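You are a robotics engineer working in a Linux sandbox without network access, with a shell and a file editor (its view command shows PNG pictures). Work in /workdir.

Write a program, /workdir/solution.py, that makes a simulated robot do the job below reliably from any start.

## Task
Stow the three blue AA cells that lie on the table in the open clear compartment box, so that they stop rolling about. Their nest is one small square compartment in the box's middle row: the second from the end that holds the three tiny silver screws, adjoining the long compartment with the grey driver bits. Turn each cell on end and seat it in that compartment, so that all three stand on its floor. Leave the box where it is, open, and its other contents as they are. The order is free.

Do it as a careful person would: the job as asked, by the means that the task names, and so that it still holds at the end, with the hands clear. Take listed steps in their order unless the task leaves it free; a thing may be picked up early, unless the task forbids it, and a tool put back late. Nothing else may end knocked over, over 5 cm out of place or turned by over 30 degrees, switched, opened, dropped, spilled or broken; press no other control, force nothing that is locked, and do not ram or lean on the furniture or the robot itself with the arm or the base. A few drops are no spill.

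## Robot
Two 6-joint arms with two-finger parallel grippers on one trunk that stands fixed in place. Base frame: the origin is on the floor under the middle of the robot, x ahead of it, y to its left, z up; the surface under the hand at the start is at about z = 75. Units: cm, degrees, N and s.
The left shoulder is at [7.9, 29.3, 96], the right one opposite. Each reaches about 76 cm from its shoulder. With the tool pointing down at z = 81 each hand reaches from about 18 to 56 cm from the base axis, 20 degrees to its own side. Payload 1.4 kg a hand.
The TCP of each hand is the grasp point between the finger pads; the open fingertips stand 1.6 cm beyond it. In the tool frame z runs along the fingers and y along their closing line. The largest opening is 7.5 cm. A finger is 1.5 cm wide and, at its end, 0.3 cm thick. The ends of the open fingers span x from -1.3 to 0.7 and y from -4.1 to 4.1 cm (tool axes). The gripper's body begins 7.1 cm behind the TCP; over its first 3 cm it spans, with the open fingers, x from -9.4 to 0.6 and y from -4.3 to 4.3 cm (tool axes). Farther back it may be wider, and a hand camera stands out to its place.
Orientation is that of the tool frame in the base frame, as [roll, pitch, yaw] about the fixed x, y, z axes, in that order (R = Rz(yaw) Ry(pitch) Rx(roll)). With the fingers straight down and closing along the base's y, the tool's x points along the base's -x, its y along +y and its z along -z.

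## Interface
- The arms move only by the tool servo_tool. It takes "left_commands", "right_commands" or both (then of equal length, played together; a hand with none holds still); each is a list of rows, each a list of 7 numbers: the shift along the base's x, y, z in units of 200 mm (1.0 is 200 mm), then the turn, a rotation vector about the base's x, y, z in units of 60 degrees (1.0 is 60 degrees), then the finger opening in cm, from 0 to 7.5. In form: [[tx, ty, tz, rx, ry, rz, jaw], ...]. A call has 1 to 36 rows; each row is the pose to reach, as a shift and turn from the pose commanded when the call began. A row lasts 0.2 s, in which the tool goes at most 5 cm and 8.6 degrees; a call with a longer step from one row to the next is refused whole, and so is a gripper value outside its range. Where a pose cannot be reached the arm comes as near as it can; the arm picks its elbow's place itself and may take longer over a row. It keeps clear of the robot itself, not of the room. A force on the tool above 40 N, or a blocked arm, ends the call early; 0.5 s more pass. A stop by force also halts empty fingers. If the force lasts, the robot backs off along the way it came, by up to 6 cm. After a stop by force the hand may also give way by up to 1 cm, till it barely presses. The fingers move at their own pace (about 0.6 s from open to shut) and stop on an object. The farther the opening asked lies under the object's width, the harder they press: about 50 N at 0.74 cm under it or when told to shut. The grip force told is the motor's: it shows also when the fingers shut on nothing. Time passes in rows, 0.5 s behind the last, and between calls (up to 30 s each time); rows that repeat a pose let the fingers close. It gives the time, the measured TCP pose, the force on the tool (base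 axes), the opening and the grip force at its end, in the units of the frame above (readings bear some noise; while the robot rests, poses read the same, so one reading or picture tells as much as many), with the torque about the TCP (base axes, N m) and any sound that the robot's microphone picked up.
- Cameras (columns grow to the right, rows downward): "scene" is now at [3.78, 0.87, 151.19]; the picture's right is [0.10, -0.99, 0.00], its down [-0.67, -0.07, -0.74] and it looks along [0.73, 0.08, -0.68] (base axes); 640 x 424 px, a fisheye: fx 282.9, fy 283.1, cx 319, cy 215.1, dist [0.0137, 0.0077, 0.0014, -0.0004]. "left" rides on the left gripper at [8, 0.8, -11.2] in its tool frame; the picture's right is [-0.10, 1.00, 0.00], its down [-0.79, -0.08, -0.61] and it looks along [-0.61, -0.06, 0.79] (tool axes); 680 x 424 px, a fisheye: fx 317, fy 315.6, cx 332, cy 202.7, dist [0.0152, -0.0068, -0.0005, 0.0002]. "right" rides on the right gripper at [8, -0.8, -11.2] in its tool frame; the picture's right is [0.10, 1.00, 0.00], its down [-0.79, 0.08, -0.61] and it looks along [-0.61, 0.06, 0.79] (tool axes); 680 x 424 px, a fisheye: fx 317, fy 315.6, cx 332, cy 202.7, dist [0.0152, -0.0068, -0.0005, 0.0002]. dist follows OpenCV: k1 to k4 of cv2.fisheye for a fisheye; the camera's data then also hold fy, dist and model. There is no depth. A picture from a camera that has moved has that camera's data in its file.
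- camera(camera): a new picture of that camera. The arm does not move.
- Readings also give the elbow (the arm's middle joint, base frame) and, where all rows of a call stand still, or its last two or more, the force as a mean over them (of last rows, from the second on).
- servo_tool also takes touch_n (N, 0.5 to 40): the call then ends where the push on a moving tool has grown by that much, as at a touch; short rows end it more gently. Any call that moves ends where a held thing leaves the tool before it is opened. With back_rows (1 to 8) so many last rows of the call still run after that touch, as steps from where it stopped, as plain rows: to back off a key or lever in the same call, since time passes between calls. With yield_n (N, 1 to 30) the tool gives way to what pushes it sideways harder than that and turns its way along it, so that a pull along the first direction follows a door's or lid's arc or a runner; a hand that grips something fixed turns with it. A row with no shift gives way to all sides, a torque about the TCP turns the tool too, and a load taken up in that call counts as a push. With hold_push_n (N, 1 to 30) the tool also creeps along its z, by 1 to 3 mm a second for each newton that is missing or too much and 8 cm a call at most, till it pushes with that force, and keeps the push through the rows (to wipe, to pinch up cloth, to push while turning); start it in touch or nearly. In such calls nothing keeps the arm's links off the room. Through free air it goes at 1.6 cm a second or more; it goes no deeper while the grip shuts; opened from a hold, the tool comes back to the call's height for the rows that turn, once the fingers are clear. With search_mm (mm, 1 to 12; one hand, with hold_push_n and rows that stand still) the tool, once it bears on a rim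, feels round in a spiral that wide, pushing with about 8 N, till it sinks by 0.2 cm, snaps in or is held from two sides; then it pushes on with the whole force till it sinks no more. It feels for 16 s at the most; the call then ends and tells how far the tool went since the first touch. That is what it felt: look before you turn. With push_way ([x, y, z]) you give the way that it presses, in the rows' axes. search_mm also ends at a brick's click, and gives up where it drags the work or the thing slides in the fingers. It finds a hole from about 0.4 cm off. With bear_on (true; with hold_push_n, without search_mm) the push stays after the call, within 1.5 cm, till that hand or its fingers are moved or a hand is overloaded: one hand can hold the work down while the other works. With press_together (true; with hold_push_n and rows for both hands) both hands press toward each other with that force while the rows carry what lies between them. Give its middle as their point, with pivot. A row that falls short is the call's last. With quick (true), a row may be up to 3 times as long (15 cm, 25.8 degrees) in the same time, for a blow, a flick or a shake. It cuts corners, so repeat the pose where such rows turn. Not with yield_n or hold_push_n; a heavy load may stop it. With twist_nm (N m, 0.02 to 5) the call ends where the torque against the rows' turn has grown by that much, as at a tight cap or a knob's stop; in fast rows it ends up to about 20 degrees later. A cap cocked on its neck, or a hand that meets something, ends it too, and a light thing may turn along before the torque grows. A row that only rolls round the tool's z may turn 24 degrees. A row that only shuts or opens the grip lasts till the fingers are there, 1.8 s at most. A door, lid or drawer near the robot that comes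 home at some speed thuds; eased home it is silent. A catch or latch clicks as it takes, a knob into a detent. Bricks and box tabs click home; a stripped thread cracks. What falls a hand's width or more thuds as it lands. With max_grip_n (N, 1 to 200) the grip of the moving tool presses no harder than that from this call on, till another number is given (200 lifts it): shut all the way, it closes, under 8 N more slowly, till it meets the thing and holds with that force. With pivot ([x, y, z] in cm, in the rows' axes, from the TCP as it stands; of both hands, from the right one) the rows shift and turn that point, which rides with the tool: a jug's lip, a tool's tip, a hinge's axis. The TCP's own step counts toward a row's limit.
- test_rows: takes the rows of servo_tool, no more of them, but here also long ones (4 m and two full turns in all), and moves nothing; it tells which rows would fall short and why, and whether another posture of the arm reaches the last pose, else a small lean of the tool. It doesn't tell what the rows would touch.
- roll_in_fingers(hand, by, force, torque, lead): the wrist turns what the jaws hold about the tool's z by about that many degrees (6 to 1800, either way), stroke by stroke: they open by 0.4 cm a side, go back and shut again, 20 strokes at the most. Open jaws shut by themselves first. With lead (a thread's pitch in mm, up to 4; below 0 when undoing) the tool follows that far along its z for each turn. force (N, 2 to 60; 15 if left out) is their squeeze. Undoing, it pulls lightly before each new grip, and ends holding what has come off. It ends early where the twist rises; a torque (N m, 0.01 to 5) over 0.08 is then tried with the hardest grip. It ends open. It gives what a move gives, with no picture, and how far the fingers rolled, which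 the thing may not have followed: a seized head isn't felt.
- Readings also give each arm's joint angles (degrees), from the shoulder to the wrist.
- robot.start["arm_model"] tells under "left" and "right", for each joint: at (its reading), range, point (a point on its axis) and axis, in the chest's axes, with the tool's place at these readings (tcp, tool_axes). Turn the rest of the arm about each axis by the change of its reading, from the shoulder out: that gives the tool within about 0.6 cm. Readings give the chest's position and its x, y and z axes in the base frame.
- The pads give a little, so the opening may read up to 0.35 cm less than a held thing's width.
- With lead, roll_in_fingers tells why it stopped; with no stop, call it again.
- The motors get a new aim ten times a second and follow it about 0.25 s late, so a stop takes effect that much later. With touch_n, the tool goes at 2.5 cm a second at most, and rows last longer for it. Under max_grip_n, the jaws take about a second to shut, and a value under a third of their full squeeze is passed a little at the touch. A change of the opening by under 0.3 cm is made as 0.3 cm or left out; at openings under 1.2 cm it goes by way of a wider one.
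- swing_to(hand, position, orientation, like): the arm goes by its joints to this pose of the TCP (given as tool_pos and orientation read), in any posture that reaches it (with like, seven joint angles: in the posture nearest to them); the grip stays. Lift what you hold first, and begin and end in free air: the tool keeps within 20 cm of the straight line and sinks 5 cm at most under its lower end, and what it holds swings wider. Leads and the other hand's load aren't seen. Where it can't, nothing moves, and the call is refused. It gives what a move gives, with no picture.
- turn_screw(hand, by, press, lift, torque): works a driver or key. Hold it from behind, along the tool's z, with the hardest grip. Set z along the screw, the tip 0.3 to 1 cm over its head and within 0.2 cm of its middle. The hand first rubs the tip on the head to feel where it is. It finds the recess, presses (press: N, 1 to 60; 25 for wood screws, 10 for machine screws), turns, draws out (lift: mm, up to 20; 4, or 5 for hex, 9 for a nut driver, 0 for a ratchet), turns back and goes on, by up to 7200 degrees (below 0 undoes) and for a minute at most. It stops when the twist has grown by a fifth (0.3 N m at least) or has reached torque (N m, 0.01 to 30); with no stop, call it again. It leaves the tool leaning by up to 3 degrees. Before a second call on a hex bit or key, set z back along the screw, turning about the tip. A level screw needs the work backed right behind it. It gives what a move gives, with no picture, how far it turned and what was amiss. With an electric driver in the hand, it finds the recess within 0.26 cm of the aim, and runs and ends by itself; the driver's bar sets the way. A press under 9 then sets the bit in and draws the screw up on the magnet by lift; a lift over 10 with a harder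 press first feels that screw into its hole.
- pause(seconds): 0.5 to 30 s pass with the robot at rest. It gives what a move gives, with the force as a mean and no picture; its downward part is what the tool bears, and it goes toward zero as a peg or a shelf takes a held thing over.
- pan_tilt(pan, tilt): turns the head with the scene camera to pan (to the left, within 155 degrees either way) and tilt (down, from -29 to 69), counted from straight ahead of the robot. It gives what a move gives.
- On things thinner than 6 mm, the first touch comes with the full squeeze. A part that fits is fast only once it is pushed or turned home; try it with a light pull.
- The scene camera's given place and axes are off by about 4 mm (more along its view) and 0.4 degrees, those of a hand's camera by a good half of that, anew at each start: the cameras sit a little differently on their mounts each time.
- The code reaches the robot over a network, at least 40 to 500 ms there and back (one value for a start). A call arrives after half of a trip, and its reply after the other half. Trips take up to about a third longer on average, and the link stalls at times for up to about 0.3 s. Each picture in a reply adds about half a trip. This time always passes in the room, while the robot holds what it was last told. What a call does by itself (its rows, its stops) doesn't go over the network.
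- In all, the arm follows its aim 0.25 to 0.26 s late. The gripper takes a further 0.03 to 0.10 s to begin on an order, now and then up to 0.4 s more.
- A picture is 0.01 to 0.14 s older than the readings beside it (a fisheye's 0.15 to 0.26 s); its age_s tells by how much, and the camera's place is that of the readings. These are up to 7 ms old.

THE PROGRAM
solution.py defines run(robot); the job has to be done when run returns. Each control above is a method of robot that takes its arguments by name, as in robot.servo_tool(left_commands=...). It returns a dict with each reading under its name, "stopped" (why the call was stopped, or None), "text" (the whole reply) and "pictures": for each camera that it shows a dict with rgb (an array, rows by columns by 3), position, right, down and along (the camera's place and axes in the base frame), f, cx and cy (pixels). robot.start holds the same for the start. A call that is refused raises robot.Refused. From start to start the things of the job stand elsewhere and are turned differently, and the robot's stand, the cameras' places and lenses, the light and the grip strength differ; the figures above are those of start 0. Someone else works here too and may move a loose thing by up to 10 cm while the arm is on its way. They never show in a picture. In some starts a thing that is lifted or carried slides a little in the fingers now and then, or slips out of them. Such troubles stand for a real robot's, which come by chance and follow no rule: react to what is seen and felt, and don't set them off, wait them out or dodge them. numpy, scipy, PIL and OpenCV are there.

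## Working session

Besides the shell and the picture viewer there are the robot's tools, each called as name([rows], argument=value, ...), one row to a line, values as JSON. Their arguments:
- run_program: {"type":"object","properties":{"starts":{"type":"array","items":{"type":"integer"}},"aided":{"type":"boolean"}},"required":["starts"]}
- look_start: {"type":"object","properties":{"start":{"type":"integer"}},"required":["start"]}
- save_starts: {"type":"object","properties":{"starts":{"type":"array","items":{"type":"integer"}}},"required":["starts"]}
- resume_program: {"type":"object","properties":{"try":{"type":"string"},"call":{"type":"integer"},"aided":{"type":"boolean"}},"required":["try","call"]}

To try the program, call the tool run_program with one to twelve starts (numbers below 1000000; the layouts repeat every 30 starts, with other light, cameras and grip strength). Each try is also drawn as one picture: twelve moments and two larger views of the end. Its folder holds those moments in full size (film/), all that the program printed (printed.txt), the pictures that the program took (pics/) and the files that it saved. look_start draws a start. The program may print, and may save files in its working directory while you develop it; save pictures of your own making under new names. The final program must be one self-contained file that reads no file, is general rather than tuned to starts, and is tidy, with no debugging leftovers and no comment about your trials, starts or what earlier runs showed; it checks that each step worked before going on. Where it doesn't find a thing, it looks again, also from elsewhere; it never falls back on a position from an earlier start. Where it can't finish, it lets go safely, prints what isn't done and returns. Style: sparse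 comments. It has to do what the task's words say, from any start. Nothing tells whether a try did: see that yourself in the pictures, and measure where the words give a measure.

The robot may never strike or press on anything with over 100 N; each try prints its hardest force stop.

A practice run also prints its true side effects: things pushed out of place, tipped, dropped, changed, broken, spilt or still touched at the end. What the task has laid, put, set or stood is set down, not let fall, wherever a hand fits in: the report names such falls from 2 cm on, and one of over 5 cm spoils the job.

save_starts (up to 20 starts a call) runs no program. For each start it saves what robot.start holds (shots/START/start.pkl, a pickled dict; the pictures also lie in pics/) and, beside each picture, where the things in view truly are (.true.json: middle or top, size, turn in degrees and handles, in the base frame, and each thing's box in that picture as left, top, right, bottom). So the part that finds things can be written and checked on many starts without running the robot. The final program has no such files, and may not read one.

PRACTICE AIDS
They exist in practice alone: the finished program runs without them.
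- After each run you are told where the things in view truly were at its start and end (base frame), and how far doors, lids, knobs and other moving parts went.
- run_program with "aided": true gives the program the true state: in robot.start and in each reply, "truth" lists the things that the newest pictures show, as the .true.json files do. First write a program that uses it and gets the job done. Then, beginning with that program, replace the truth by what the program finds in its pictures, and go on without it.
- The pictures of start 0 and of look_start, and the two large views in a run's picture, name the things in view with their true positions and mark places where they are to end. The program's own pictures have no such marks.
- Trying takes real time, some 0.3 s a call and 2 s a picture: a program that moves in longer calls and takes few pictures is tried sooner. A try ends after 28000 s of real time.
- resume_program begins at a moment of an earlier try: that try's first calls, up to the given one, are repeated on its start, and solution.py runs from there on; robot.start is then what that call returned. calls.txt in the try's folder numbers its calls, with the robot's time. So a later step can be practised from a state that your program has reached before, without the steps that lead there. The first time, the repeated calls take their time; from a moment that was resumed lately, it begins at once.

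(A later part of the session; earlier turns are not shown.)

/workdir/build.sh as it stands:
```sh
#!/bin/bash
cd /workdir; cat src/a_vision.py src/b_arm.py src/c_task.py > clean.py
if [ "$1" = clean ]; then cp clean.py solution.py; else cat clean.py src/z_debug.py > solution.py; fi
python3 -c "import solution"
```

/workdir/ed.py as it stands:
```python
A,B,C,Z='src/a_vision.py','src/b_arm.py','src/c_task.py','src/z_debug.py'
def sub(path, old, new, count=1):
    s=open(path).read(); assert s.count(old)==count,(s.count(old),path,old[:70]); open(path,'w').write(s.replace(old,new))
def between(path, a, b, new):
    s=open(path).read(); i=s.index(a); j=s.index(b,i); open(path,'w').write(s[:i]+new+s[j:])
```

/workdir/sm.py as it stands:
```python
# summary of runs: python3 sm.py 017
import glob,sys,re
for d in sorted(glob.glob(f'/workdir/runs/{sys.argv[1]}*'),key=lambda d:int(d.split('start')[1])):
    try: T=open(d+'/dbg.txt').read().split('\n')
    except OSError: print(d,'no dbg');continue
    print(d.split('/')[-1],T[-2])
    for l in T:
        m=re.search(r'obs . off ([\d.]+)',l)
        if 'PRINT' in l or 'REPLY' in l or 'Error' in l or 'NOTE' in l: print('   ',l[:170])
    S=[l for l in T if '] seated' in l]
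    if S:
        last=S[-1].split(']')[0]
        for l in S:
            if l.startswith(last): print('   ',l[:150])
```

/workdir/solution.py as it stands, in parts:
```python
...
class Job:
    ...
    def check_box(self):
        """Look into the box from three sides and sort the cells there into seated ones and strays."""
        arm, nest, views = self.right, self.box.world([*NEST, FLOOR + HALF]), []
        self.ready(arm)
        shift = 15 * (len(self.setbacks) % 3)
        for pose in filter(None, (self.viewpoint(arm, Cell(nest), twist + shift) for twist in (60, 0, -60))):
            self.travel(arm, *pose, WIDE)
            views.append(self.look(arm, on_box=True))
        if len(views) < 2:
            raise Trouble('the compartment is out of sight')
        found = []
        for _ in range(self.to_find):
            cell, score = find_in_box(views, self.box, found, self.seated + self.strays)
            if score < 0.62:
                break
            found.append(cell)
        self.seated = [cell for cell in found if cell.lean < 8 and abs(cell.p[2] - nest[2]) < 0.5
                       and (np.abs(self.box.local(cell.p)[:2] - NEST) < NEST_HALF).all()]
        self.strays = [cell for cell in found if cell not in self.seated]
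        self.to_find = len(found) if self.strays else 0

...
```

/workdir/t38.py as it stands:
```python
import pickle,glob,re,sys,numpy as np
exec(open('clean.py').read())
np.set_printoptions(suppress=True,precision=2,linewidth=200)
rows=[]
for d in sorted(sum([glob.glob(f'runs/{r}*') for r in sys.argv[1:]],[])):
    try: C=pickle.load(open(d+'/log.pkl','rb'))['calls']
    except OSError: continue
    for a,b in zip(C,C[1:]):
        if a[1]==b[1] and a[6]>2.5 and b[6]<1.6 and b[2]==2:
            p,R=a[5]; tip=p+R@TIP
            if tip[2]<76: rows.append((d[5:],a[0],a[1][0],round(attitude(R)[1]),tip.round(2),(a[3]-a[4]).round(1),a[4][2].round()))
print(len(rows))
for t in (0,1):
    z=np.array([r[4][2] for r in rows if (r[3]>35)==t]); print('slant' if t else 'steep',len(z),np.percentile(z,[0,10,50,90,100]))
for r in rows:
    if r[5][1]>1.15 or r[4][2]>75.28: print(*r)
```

run_program(starts=[170,166,154,160,171,151,150,153], aided=true)

```text
start 170: the program ran to its end; ended at 467 s after 295 calls; force stops 0; side effects: none; picture: runs/031_start170/film.png
truly, at the start (base frame, cm): aa battery middle [43.8, 8.4, 75.7], turned 151.0 degrees; spare compartment top [47.9, -16.6, 75.2], turned 90.0 degrees; aa battery middle [50.3, -35.2, 75.7], turned -127.0 degrees; aa battery middle [38.0, 23.0, 75.7], turned -167.0 degrees; nylon wing screw middle [40.7, -2.2, 75.5], turned -90.0 degrees; nylon wing screw middle [40.5, -3.1, 75.5], turned 90.0 degrees; nylon wing screw middle [40.7, -4.0, 75.5], turned -90.0 degrees; nylon wing screw middle [40.5, -4.9, 75.5], turned 90.0 degrees; steel bolt middle [40.8, -6.3, 75.4], turned 89.0 degrees; brass bolt middle [41.1, -7.2, 75.4], turned -88.0 degrees; steel bolt middle [40.7, -7.8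, 75.4], turned 94.0 degrees; steel bolt middle [40.5, -8.9, 75.4], turned -83.0 degrees; bit holder middle [40.9, -15.1, 75.6], turned 88.0 degrees; steel bolt middle [40.8, -9.3, 75.4], turned 96.0 degrees; cross driver bit middle [42.1, -16.4, 75.5], turned -92.0 degrees; flat driver bit middle [42.1, -17.4, 75.5], turned -90.0 degrees
truly, at the end (base frame, cm): aa battery middle [48.9, -17.6, 77.7], turned 164.0 degrees; spare compartment top [48.0, -16.6, 75.2], turned 90.0 degrees; aa battery middle [47.0, -17.7, 77.7], turned 164.0 degrees; aa battery middle [48.1, -15.7, 77.7], turned 164.0 degrees; flat driver bit middle [42.1, -17.4, 75.5], turned -90.0 degrees; cross driver bit middle [42.1, -16.4, 75.5], turned -92.0 degrees; bit holder middle [41.0, -15.1, 75.6], turned 88.0 degrees; rudder middle [63.4, 50.7, 90.6], turned to 0.0 degrees (shut 0.0, open 25.0); elevator middle [64.1, 50.9, 84.2], turned to -0.0 degrees (shut 0.0, open 25.0); servo lead hank middle [54.6, -20.2, 76.7], turned 90.0 degrees; black screw middle [42.5, -10.7, 75.5], turned 83.0 degrees; steel bolt middle [40.8, -9.3, 75.4], turned 96.0 degrees; steel bolt middle [40.5, -8.9, 75.4], turned -83.0 degrees; steel bolt middle [40.7, -7.8, 75.4], turned 94.0 degrees; compartment box middle [46.8, -10.0, 76.9], turned 90.0 degrees; brass bolt middle [41.1, -7.2, 75.4], turned -88.0 degrees
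truly, parts that move: rudder turns from 0 (shut) to 25 (open) degrees: 0 at the start, 0 to 0 on the way, 0 at the end; elevator turns from 0 (shut) to 25 (open) degrees: -0 at the start, -0 to -0 on the way, -0 at the end
seated 3

start 166: the program ran to its end; ended at 473 s after 279 calls; force stops 0; side effects: none; picture: runs/031_start166/film.png
truly, at the start (base frame, cm): aa battery middle [43.2, 8.3, 75.7], turned -112.0 degrees; spare compartment top [47.9, -16.6, 75.2], turned 90.0 degrees; aa battery middle [52.6, -42.8, 75.7], turned 43.0 degrees; aa battery middle [42.8, 15.6, 75.7], turned -134.0 degrees; bit holder middle [40.9, -15.1, 75.6], turned 88.0 degrees; flat driver bit middle [42.1, -17.4, 75.5], turned -90.0 degrees; cross driver bit middle [42.1, -16.4, 75.5], turned -92.0 degrees; black screw middle [42.4, -10.7, 75.5], turned 83.0 degrees; steel bolt middle [40.8, -9.3, 75.4], turned 96.0 degrees; steel bolt middle [40.5, -8.9, 75.4], turned -83.0 degrees; steel bolt middle [40.7, -7.8, 75.4], turned 94.0 degrees; brass bolt middle [41.1, -7.2, 75.4], turned -88.0 degrees; steel bolt middle [40.8, -6.3, 75.4], turned 89.0 degrees; compartment box middle [46.8, -10.0, 76.9], turned 90.0 degrees; nylon wing screw middle [40.5, -4.9, 75.5], turned 90.0 degrees; nylon wing screw middle [40.7, -4.0, 75.5], turned -90.0 degrees
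truly, at the end (base frame, cm): aa battery middle [49.1, -17.5, 77.7], turned 164.0 degrees; spare compartment top [48.0, -16.6, 75.2], turned 90.0 degrees; aa battery middle [46.8, -17.7, 77.7], turned 164.0 degrees; aa battery middle [48.0, -16.0, 77.7], turned 164.0 degrees; flat driver bit middle [42.1, -17.4, 75.5], turned -90.0 degrees; cross driver bit middle [42.1, -16.4, 75.5], turned -92.0 degrees; bit holder middle [41.0, -15.1, 75.6], turned 88.0 degrees; rudder middle [63.4, 50.7, 90.6], turned to 0.0 degrees (shut 0.0, open 25.0); elevator middle [64.1, 50.9, 84.2], turned to -0.0 degrees (shut 0.0, open 25.0); servo lead hank middle [54.6, -20.2, 76.7], turned 90.0 degrees; black screw middle [42.5, -10.7, 75.5], turned 83.0 degrees; steel bolt middle [40.8, -9.3, 75.4], turned 96.0 degrees; steel bolt middle [40.5, -8.9, 75.4], turned -83.0 degrees; steel bolt middle [40.7, -7.8, 75.4], turned 94.0 degrees; compartment box middle [46.8, -10.0, 76.9], turned 90.0 degrees; pliers middle [65.8, -51.7, 75.8], turned -118.0 degrees
truly, parts that move: rudder turns from 0 (shut) to 25 (open) degrees: 0 at the start, 0 to 0 on the way, 0 at the end; elevator turns from 0 (shut) to 25 (open) degrees: -0 at the start, -0 to -0 on the way, -0 at the end; servo tester power button slides from 0 (shut) to 2 (open) mm: -0 at the start, -0 to -0 on the way, -0 at the end; servo tester knob turns from -120 (shut) to 120 (open) degrees: -120 at the start, -120 to -120 on the way, -120 at the end; kitchen scale tare button slides from 0 (shut) to 2 (open) mm: -0 at the start, -0 to -0 on the way, -0 at the end
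seated 3

start 154: the program ran to its end; ended at 538 s after 297 calls; force stops 0; side effects: none; picture: runs/031_start154/film.png
truly, at the start (base frame, cm): aa battery middle [57.6, 19.3, 75.7], turned -20.0 degrees; spare compartment top [47.9, -16.6, 75.2], turned 90.0 degrees; aa battery middle [32.3, -38.2, 75.7], turned 137.0 degrees; aa battery middle [38.4, 8.0, 75.7], turned -62.0 degrees; flat driver bit middle [42.1, -17.4, 75.5], turned -90.0 degrees; bit holder middle [40.9, -15.1, 75.6], turned 88.0 degrees; cross driver bit middle [42.1, -16.4, 75.5], turned -92.0 degrees; steel bolt middle [40.8, -9.3, 75.4], turned 96.0 degrees; steel bolt middle [40.5, -8.9, 75.4], turned -83.0 degrees; steel bolt middle [40.7, -7.8, 75.4], turned 94.0 degrees; steel bolt middle [40.8, -6.3, 75.4], turned 89.0 degrees; compartment box middle [46.8, -10.0, 76.9], turned 90.0 degrees; nylon wing screw middle [40.5, -4.9, 75.5], turned 90.0 degrees; nylon wing screw middle [40.7, -4.0, 75.5], turned -90.0 degrees; servo lead hank middle [54.6, -20.2, 76.7], turned 90.0 degrees; nylon wing screw middle [40.5, -3.1, 75.5], turned 90.0 degrees
truly, at the end (base frame, cm): aa battery middle [48.2, -15.9, 77.7], turned 164.0 degrees; spare compartment top [48.0, -16.6, 75.2], turned 90.0 degrees; aa battery middle [46.9, -17.5, 77.7], turned 164.0 degrees; aa battery middle [48.9, -17.6, 77.7], turned 164.0 degrees; flat driver bit middle [42.1, -17.4, 75.5], turned -90.0 degrees; cross driver bit middle [42.1, -16.4, 75.5], turned -92.0 degrees; bit holder middle [41.0, -15.1, 75.6], turned 88.0 degrees; rudder middle [63.4, 50.7, 90.6], turned to 0.0 degrees (shut 0.0, open 25.0); elevator middle [64.1, 50.9, 84.2], turned to -0.0 degrees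 (shut 0.0, open 25.0); servo lead hank middle [54.6, -20.2, 76.7], turned 90.0 degrees; steel bolt middle [40.8, -9.3, 75.4], turned 96.0 degrees; steel bolt middle [40.5, -8.9, 75.4], turned -83.0 degrees; steel bolt middle [40.7, -7.8, 75.4], turned 94.0 degrees; compartment box middle [46.8, -10.0, 76.9], turned 90.0 degrees; pliers middle [65.8, -51.7, 75.8], turned -118.0 degrees; servo lead hank middle [54.6, -13.9, 76.4], turned 90.0 degrees
truly, parts that move: rudder turns from 0 (shut) to 25 (open) degrees: 0 at the start, 0 to 0 on the way, 0 at the end; elevator turns from 0 (shut) to 25 (open) degrees: -0 at the start, -0 to -0 on the way, -0 at the end; tail wheel turns from 0 (shut) to 360 (open) degrees: -0 at the start, -0 to -0 on the way, -0 at the end; compartment box lid turns from 0 (shut) to 181 (open) degrees: 181 at the start, 181 to 181 on the way, 181 at the end
seated 3

start 160: the program ran to its end; ended at 496 s after 285 calls; force stops 0; side effects: none; picture: runs/031_start160/film.png
truly, at the start (base frame, cm): aa battery middle [37.2, 29.5, 75.7], turned -52.0 degrees; spare compartment top [43.0, -6.6, 75.2], turned 90.0 degrees; aa battery middle [28.3, -20.8, 75.7], turned 81.0 degrees; aa battery middle [44.3, 27.1, 75.7], turned 152.0 degrees; bit holder middle [35.9, -5.1, 75.6], turned 88.0 degrees; steel bolt middle [35.8, 0.7, 75.4], turned 96.0 degrees; cross driver bit middle [37.1, -6.4, 75.5], turned -92.0 degrees; flat driver bit middle [37.1, -7.4, 75.5], turned -90.0 degrees; steel bolt middle [35.5, 1.1, 75.4], turned -83.0 degrees; black screw middle [37.4, -0.7, 75.5], turned 83.0 degrees; steel bolt middle [35.7, 2.2, 75.4], turned 94.0 degrees; brass bolt middle [36.1, 2.8, 75.4],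 turned -88.0 degrees; steel bolt middle [35.8, 3.7, 75.4], turned 89.0 degrees; nylon wing screw middle [35.5, 5.1, 75.5], turned 90.0 degrees; nylon wing screw middle [35.7, 6.0, 75.5], turned -90.0 degrees; nylon wing screw middle [35.5, 6.9, 75.5], turned 90.0 degrees
truly, at the end (base frame, cm): aa battery middle [43.2, -5.6, 77.7], turned 164.0 degrees; spare compartment top [43.0, -6.6, 75.2], turned 90.0 degrees; aa battery middle [42.1, -7.5, 77.7], turned 164.0 degrees; aa battery middle [44.0, -7.6, 77.7], turned 164.0 degrees; rudder middle [58.4, 60.7, 90.6], turned to 0.0 degrees (shut 0.0, open 25.0); elevator middle [59.1, 60.9, 84.2], turned to -0.0 degrees (shut 0.0, open 25.0); pliers middle [60.8, -41.7, 75.8], turned -118.0 degrees; nylon wing screw middle [35.7, 7.8, 75.5], turned -90.0 degrees; nylon wing screw middle [35.5, 6.9, 75.5], turned 90.0 degrees; flat driver bit middle [37.1, -7.4, 75.5], turned -90.0 degrees; nylon wing screw middle [35.7, 6.0, 75.5], turned -90.0 degrees; cross driver bit middle [37.1, -6.4, 75.5], turned -92.0 degrees; nylon wing screw middle [35.5, 5.1, 75.5], turned 90.0 degrees; tail wheel middle [60.8, 60.6, 76.3], turned to -0.0 degrees (shut 0.0, open 360.0); bit holder middle [36.0, -5.1, 75.7], turned 88.0 degrees; foam repair panel middle [60.0, -63.5, 75.8], turned -76.0 degrees
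truly, parts that move: rudder turns from 0 (shut) to 25 (open) degrees: 0 at the start, 0 to 0 on the way, 0 at the end; elevator turns from 0 (shut) to 25 (open) degrees: -0 at the start, -0 to -0 on the way, -0 at the end; tail wheel turns from 0 (shut) to 360 (open) degrees: -0 at the start, -0 to -0 on the way, -0 at the end
seated 3

start 171: the program ran to its end; ended at 526 s after 301 calls; force stops 0; side effects: none; picture: runs/031_start171/film.png
truly, at the start (base frame, cm): aa battery middle [43.3, 15.1, 75.7], turned 161.0 degrees; spare compartment top [47.9, -16.6, 75.2], turned 90.0 degrees; aa battery middle [47.1, -27.2, 75.7], turned -76.0 degrees; aa battery middle [36.2, 20.2, 75.7], turned -129.0 degrees; bit holder middle [40.9, -15.1, 75.6], turned 88.0 degrees; flat driver bit middle [42.1, -17.4, 75.5], turned -90.0 degrees; cross driver bit middle [42.1, -16.4, 75.5], turned -92.0 degrees; black screw middle [40.0, -12.2, 75.5], turned 44.0 degrees; black screw middle [42.4, -10.7, 75.5], turned 83.0 degrees; steel bolt middle [40.8, -9.3, 75.4], turned 96.0 degrees; steel bolt middle [40.5, -8.9, 75.4], turned -83.0 degrees; steel bolt middle [40.7, -7.8, 75.4], turned 94.0 degrees; brass bolt middle [41.1, -7.2, 75.4], turned -88.0 degrees; steel bolt middle [40.8, -6.3, 75.4], turned 89.0 degrees; compartment box middle [46.8, -10.0, 76.9], turned 90.0 degrees; nylon wing screw middle [40.5, -4.9, 75.5], turned 90.0 degrees
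truly, at the end (base frame, cm): aa battery middle [49.2, -17.5, 77.7], turned 164.0 degrees; spare compartment top [48.0, -16.6, 75.2], turned 90.0 degrees; aa battery middle [46.8, -17.6, 77.7], turned 164.0 degrees; aa battery middle [47.7, -16.0, 77.7], turned 171.0 degrees; flat driver bit middle [42.1, -17.4, 75.5], turned -90.0 degrees; cross driver bit middle [42.1, -16.4, 75.5], turned -92.0 degrees; bit holder middle [41.0, -15.1, 75.7], turned 88.0 degrees; rudder middle [63.4, 50.7, 90.6], turned to 0.0 degrees (shut 0.0, open 25.0); black screw middle [40.0, -12.2, 75.5], turned 44.0 degrees; elevator middle [64.1, 50.9, 84.2], turned to -0.0 degrees (shut 0.0, open 25.0); servo lead hank middle [54.6, -20.2, 76.7], turned 90.0 degrees; black screw middle [42.5, -10.7, 75.5], turned 83.0 degrees; steel bolt middle [40.8, -9.3, 75.5], turned 97.0 degrees; steel bolt middle [40.5, -8.9, 75.5], turned -83.0 degrees; steel bolt middle [40.7, -7.8, 75.5], turned 94.0 degrees; compartment box middle [46.8, -10.0, 76.9], turned 90.0 degrees
truly, parts that move: rudder turns from 0 (shut) to 25 (open) degrees: 0 at the start, 0 to 0 on the way, 0 at the end; elevator turns from 0 (shut) to 25 (open) degrees: -0 at the start, -0 to -0 on the way, -0 at the end
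seated 3

start 151: the program ran to its end; ended at 601 s after 341 calls; force stops 0; side effects: none; picture: runs/031_start151/film.png
truly, at the start (base frame, cm): aa battery middle [49.3, 12.8, 75.7], turned 149.0 degrees; spare compartment top [47.9, -16.6, 75.2], turned 90.0 degrees; aa battery middle [49.3, -45.3, 75.7], turned 86.0 degrees; aa battery middle [31.5, 4.0, 75.7], turned -93.0 degrees; flat driver bit middle [42.1, -17.4, 75.5], turned -90.0 degrees; bit holder middle [40.9, -15.1, 75.6], turned 88.0 degrees; cross driver bit middle [42.1, -16.4, 75.5], turned -92.0 degrees; black screw middle [42.4, -10.7, 75.5], turned 83.0 degrees; steel bolt middle [40.8, -9.3, 75.4], turned 96.0 degrees; steel bolt middle [40.5, -8.9, 75.4], turned -83.0 degrees; steel bolt middle [40.7, -7.8, 75.4], turned 94.0 degrees; brass bolt middle [41.1, -7.2, 75.4], turned -88.0 degrees; compartment box middle [46.8, -10.0, 76.9], turned 90.0 degrees; servo lead hank middle [54.6, -20.2, 76.7], turned 90.0 degrees; steel bolt middle [40.8, -6.3, 75.4], turned 89.0 degrees; nylon wing screw middle [40.5, -4.9, 75.5], turned 90.0 degrees
truly, at the end (base frame, cm): aa battery middle [48.0, -15.5, 77.7], turned -111.0 degrees; spare compartment top [48.0, -16.6, 75.2], turned 90.0 degrees; aa battery middle [47.0, -17.3, 77.7], turned 164.0 degrees; aa battery middle [49.0, -17.5, 77.7], turned 164.0 degrees; short screw middle [40.6, -21.8, 75.4], turned 141.0 degrees; short screw middle [42.7, -21.5, 75.4], turned -6.0 degrees; short screw middle [41.8, -20.6, 75.4], turned -82.0 degrees; flat driver bit middle [42.1, -17.4, 75.5], turned -90.0 degrees; rudder middle [63.4, 50.7, 90.6], turned to 0.0 degrees (shut 0.0, open 25.0); cross driver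 bit middle [42.1, -16.4, 75.5], turned -92.0 degrees; bit holder middle [41.0, -15.1, 75.6], turned 88.0 degrees; black screw middle [40.0, -12.2, 75.5], turned 44.0 degrees; elevator middle [64.1, 50.9, 84.2], turned to -0.0 degrees (shut 0.0, open 25.0); servo lead hank middle [54.6, -20.2, 76.7], turned 90.0 degrees; black screw middle [42.5, -10.7, 75.5], turned 83.0 degrees; steel bolt middle [40.8, -9.3, 75.4], turned 96.0 degrees
truly, parts that move: rudder turns from 0 (shut) to 25 (open) degrees: 0 at the start, 0 to 0 on the way, 0 at the end; elevator turns from 0 (shut) to 25 (open) degrees: -0 at the start, -0 to -0 on the way, -0 at the end; servo tester power button slides from 0 (shut) to 2 (open) mm: -0 at the start, -0 to -0 on the way, -0 at the end; servo tester knob turns from -120 (shut) to 120 (open) degrees: -120 at the start, -120 to -120 on the way, -120 at the end; kitchen scale tare button slides from 0 (shut) to 2 (open) mm: -0 at the start, -0 to -0 on the way, -0 at the end
seated 3

start 150: the program ran to its end; ended at 499 s after 281 calls; force stops 0; side effects: none; picture: runs/031_start150/film.png
truly, at the start (base frame, cm): aa battery middle [39.0, 33.8, 75.7], turned 122.0 degrees; spare compartment top [48.0, -6.6, 75.2], turned 90.0 degrees; aa battery middle [50.1, -25.8, 75.7], turned 69.0 degrees; aa battery middle [49.6, 17.4, 75.7], turned -69.0 degrees; nylon wing screw middle [40.5, 6.9, 75.5], turned 90.0 degrees; nylon wing screw middle [40.5, 5.1, 75.5], turned 90.0 degrees; nylon wing screw middle [40.7, 6.0, 75.5], turned -90.0 degrees; bit holder middle [40.9, -5.1, 75.6], turned 88.0 degrees; steel bolt middle [40.7, 2.2, 75.4], turned 94.0 degrees; steel bolt middle [40.5, 1.1, 75.4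], turned -83.0 degrees; flat driver bit middle [42.1, -7.4, 75.5], turned -90.0 degrees; cross driver bit middle [42.1, -6.4, 75.5], turned -92.0 degrees; steel bolt middle [40.8, 0.7, 75.4], turned 96.0 degrees; compartment box middle [46.8, 0.0, 76.9], turned 90.0 degrees; servo lead hank middle [54.6, 4.0, 76.4], turned 90.0 degrees; servo lead hank middle [54.6, -10.2, 76.7], turned 90.0 degrees
truly, at the end (base frame, cm): aa battery middle [48.1, -5.7, 77.7], turned 164.0 degrees; spare compartment top [48.0, -6.6, 75.2], turned 90.0 degrees; aa battery middle [47.2, -7.6, 77.7], turned 164.0 degrees; aa battery middle [49.1, -7.5, 77.7], turned 164.0 degrees; rudder middle [63.4, 60.7, 90.6], turned to 0.0 degrees (shut 0.0, open 25.0); nylon wing screw middle [40.7, 7.8, 75.5], turned -90.0 degrees; nylon wing screw middle [40.5, 6.9, 75.5], turned 90.0 degrees; pliers middle [65.8, -41.7, 75.8], turned -118.0 degrees; elevator middle [64.1, 60.9, 84.2], turned to -0.0 degrees (shut 0.0, open 25.0); nylon wing screw middle [40.7, 6.0, 75.5], turned -90.0 degrees; flat driver bit middle [42.1, -7.4, 75.5], turned -90.0 degrees; nylon wing screw middle [40.5, 5.1, 75.5], turned 90.0 degrees; cross driver bit middle [42.1, -6.4, 75.5], turned -92.0 degrees
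truly, parts that move: rudder turns from 0 (shut) to 25 (open) degrees: 0 at the start, 0 to 0 on the way, 0 at the end; elevator turns from 0 (shut) to 25 (open) degrees: -0 at the start, -0 to -0 on the way, -0 at the end; compartment box lid turns from 0 (shut) to 181 (open) degrees: 181 at the start, 181 to 181 on the way, 181 at the end; left box catch turns from 0 (shut) to 80 (open) degrees: 80 at the start, 80 to 80 on the way, 80 at the end
seated 3

start 153: the program ran to its end; ended at 549 s after 264 calls; force stops 0; side effects: none; picture: runs/031_start153/film.png
truly, at the start (base frame, cm): aa battery middle [64.6, 20.0, 75.7], turned 161.0 degrees; spare compartment top [52.9, -11.6, 75.2], turned 90.0 degrees; aa battery middle [36.8, -29.4, 75.7], turned -66.0 degrees; aa battery middle [37.0, 8.3, 75.7], turned 121.0 degrees; bit holder middle [45.9, -10.1, 75.6], turned 88.0 degrees; flat driver bit middle [47.1, -12.4, 75.5], turned -90.0 degrees; cross driver bit middle [47.1, -11.4, 75.5], turned -92.0 degrees; steel bolt middle [45.8, -4.3, 75.4], turned 96.0 degrees; steel bolt middle [45.5, -3.9, 75.4], turned -83.0 degrees; steel bolt middle [45.7, -2.8, 75.4], turned 94.0 degrees; steel bolt middle [45.8, -1.3, 75.4], turned 89.0 degrees; compartment box middle [51.8, -5.0, 76.9], turned 90.0 degrees; nylon wing screw middle [45.5, 0.1, 75.5], turned 90.0 degrees; nylon wing screw middle [45.7, 1.0, 75.5], turned -90.0 degrees; nylon wing screw middle [45.5, 1.9, 75.5], turned 90.0 degrees; servo lead hank middle [59.6, -15.2, 76.7], turned 90.0 degrees
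truly, at the end (base frame, cm): aa battery middle [52.5, -10.4, 77.7], turned 163.0 degrees; spare compartment top [53.0, -11.6, 75.2], turned 90.0 degrees; aa battery middle [52.2, -12.3, 77.7], turned 164.0 degrees; aa battery middle [54.2, -12.5, 77.7], turned 164.0 degrees; flat driver bit middle [47.1, -12.4, 75.5], turned -90.0 degrees; cross driver bit middle [47.1, -11.4, 75.5], turned -92.0 degrees; bit holder middle [46.0, -10.1, 75.6], turned 88.0 degrees; hex nut middle [44.6, 6.6, 75.4], turned 130.0 degrees; hex nut middle [46.2, 7.0, 75.4], turned 176.0 degrees
truly, parts that move: rudder turns from 0 (shut) to 25 (open) degrees: 0 at the start, 0 to 0 on the way, 0 at the end; compartment box lid turns from 0 (shut) to 181 (open) degrees: 181 at the start, 181 to 181 on the way, 181 at the end
seated 3
```

```bash
cd /workdir && python3 sm.py 031 | grep -v "seated \[" ; python3 sm.py 031 | grep -o "lean [0-9]*. dir [-0-9]* score [0-9.]*" | awk '{print $6, $2}' | sort | head -3; python3 t38.py 031; ./build.sh clean; cp -r src src_v31; grep -n "#" solution.py | cut -c1-140; wc -l solution.py; grep -n -i -E "open\(|truth|pickle|debug|start [0-9]" solution.py
```

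```text
031_start150 [281 499s] end cpu 28
031_start151 [341 601s] end cpu 31
031_start153 [264 548s] end cpu 26
031_start154 [297 538s] end cpu 29
031_start160 [285 496s] end cpu 30
031_start166 [279 473s] end cpu 27
031_start170 [295 467s] end cpu 28
031_start171 [301 526s] end cpu 30
0.67 7+
0.68 1+
0.69 2+
47
steep 22 [75.13 75.19 75.26 75.31 75.42]
slant 25 [75.07 75.1  75.22 75.32 75.36]
031_start150 29 r 43 [ 49.03 -25.74  75.3 ] [ 0.1  0.8  0.2 -0.3 -0.3 -0.2] 100.0
031_start151 33 r 0 [ 49.97 -44.69  75.42] [-0.1 -0.1 -0.  -0.1  0.   0. ] 75.0
031_start151 241 l 0 [34.63 -4.32 75.3 ] [-0.3  0.6  0.4 -0.3  0.2 -0.1] 79.0
031_start153 90 r 0 [37.58  8.31 75.31] [-0.3  1.  -0.3  0.1 -0.2  0.1] 51.0
031_start154 122 l 10 [37.62  8.85 75.3 ] [-0.2  0.5  0.7 -0.6 -0.2 -0. ] 102.0
031_start154 236 r 43 [32.7  -6.32 75.24] [-0.4  1.4 -0.7 -0.9  0.8 -0.5] 145.0
031_start160 50 r 43 [ 37.34 -23.57  75.33] [-0.   0.   0.  -0.1  0.1 -0.2] 142.0
031_start170 235 r 43 [32.63 -6.59 75.33] [ 0.2  0.1 -0.  -0.2  0.  -0.1] 146.0
031_start171 127 l 0 [42.51 16.82 75.3 ] [-0.2  0.9 -0.1 -0.1 -0.1  0.1] 78.0
031_start171 151 r 43 [33.11 -5.31 75.36] [-0.1 -0.   0.  -0.1 -0.  -0.1] 145.0
031_start171 219 l 0 [37.12 22.35 75.38] [ 0.1 -0.1  0.1 -0.4  0.   0. ] 122.0
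031_start171 242 r 43 [32.92  6.66 75.3 ] [ 0.2  1.  -0.6 -0.2 -0.2  0.3] 125.0
20:# Cell: radius, half length, and the blue stretch along its axis (the plus end is positive).
22:# Pixels by which blur narrows a blue patch.
25:# Box frame: origin under its middle, x towards the hinge, heights as in the base frame.
251:        # The grid repeats, so a loose fit may be one compartment off.
351:    # Print and highlights leave holes within a patch's outline.
466:# Where the box's rims show a hand camera to be at joint angles q.
493:# The servo is unsteady with the elbow nearly straight.
496:# Per joint, in degrees: backlash, error not worth a correction, and lead needed against friction.
502:# Error model: joint offsets, joint sag, base shift, base turn, camera turn.
787:# Where the cells are to stand in the nest, and the hand's yaw for each.
789:# Free places on the table, in the box's frame.
792:# Ways to pinch a lying cell, the plainest first: opening, twist, skew, tilt, station.
882:        # How many cells may be in the box and have yet to be seen standing in the nest.
884:        # Where the cell in work lay, and where those lay that gave trouble.
887:    # Keeping clear
896:        # Stay high by the robot's chest and beyond the working area.
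957:        # The wrist can only lean back once it has arrived and turned sideways.
974:    # Looking
1111:    # Handling
1124:                # So low a view can only confirm; a doubt is settled by a look from above.
1330:    # Order of work
1398 solution.py
```

```bash
cd /workdir && python3 - <<'E'
from ed import *
sub(C, "if cell.lean < 8 and abs(cell.p[2] - nest[2]) < 0.5", "if cell.lean < 11 and abs(cell.p[2] - nest[2]) < 0.5")
E
./build.sh clean; awk 'length>120' solution.py; tail -50 solution.py
```

```text
            self.search()
        cell = self.loose[0]
        self.target = cell.p
        for _ in range(8):
            self.advance(cell)
            if cell not in self.loose:
                return
        raise Trouble('the cell does not get to its nest')

    def let_go(self):
        """Put down whatever is held and take both hands away."""
        for arm in (self.left, self.right):
            steps = [arm.put_back] if arm.holding() else []
            if arm.jaw == 0:
                steps += [arm.release, partial(arm.rise, 2.5, 0.5)]
            for step in steps + [partial(self.park, arm)]:
                with suppress(Trouble, self.robot.Refused):
                    step()

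    def done(self):
        return len(self.seated) == 3 and not self.to_find

    def work(self):
        for _ in range(40):
            if self.done() or len(self.setbacks) == 12:
                break
            try:
                if self.to_find:
                    if not self.box_sure:
                        self.survey()
                    self.check_box()
                    if self.strays:
                        self.retrieve()
                else:
                    self.stow_next()
            except (Trouble, ValueError, self.robot.Refused) as trouble:
                print('Setback:', trouble)
                self.setbacks.append(self.target)
                self.let_go()


def run(robot):
    job = Job(robot)
    try:
        job.work()
    finally:
        job.let_go()
        if not job.done():
            print(f'Not done: {len(job.seated)} of the three cells were set in the compartment'
                  + (', and the box could not be checked or cleared.' if job.to_find else '.'))
```

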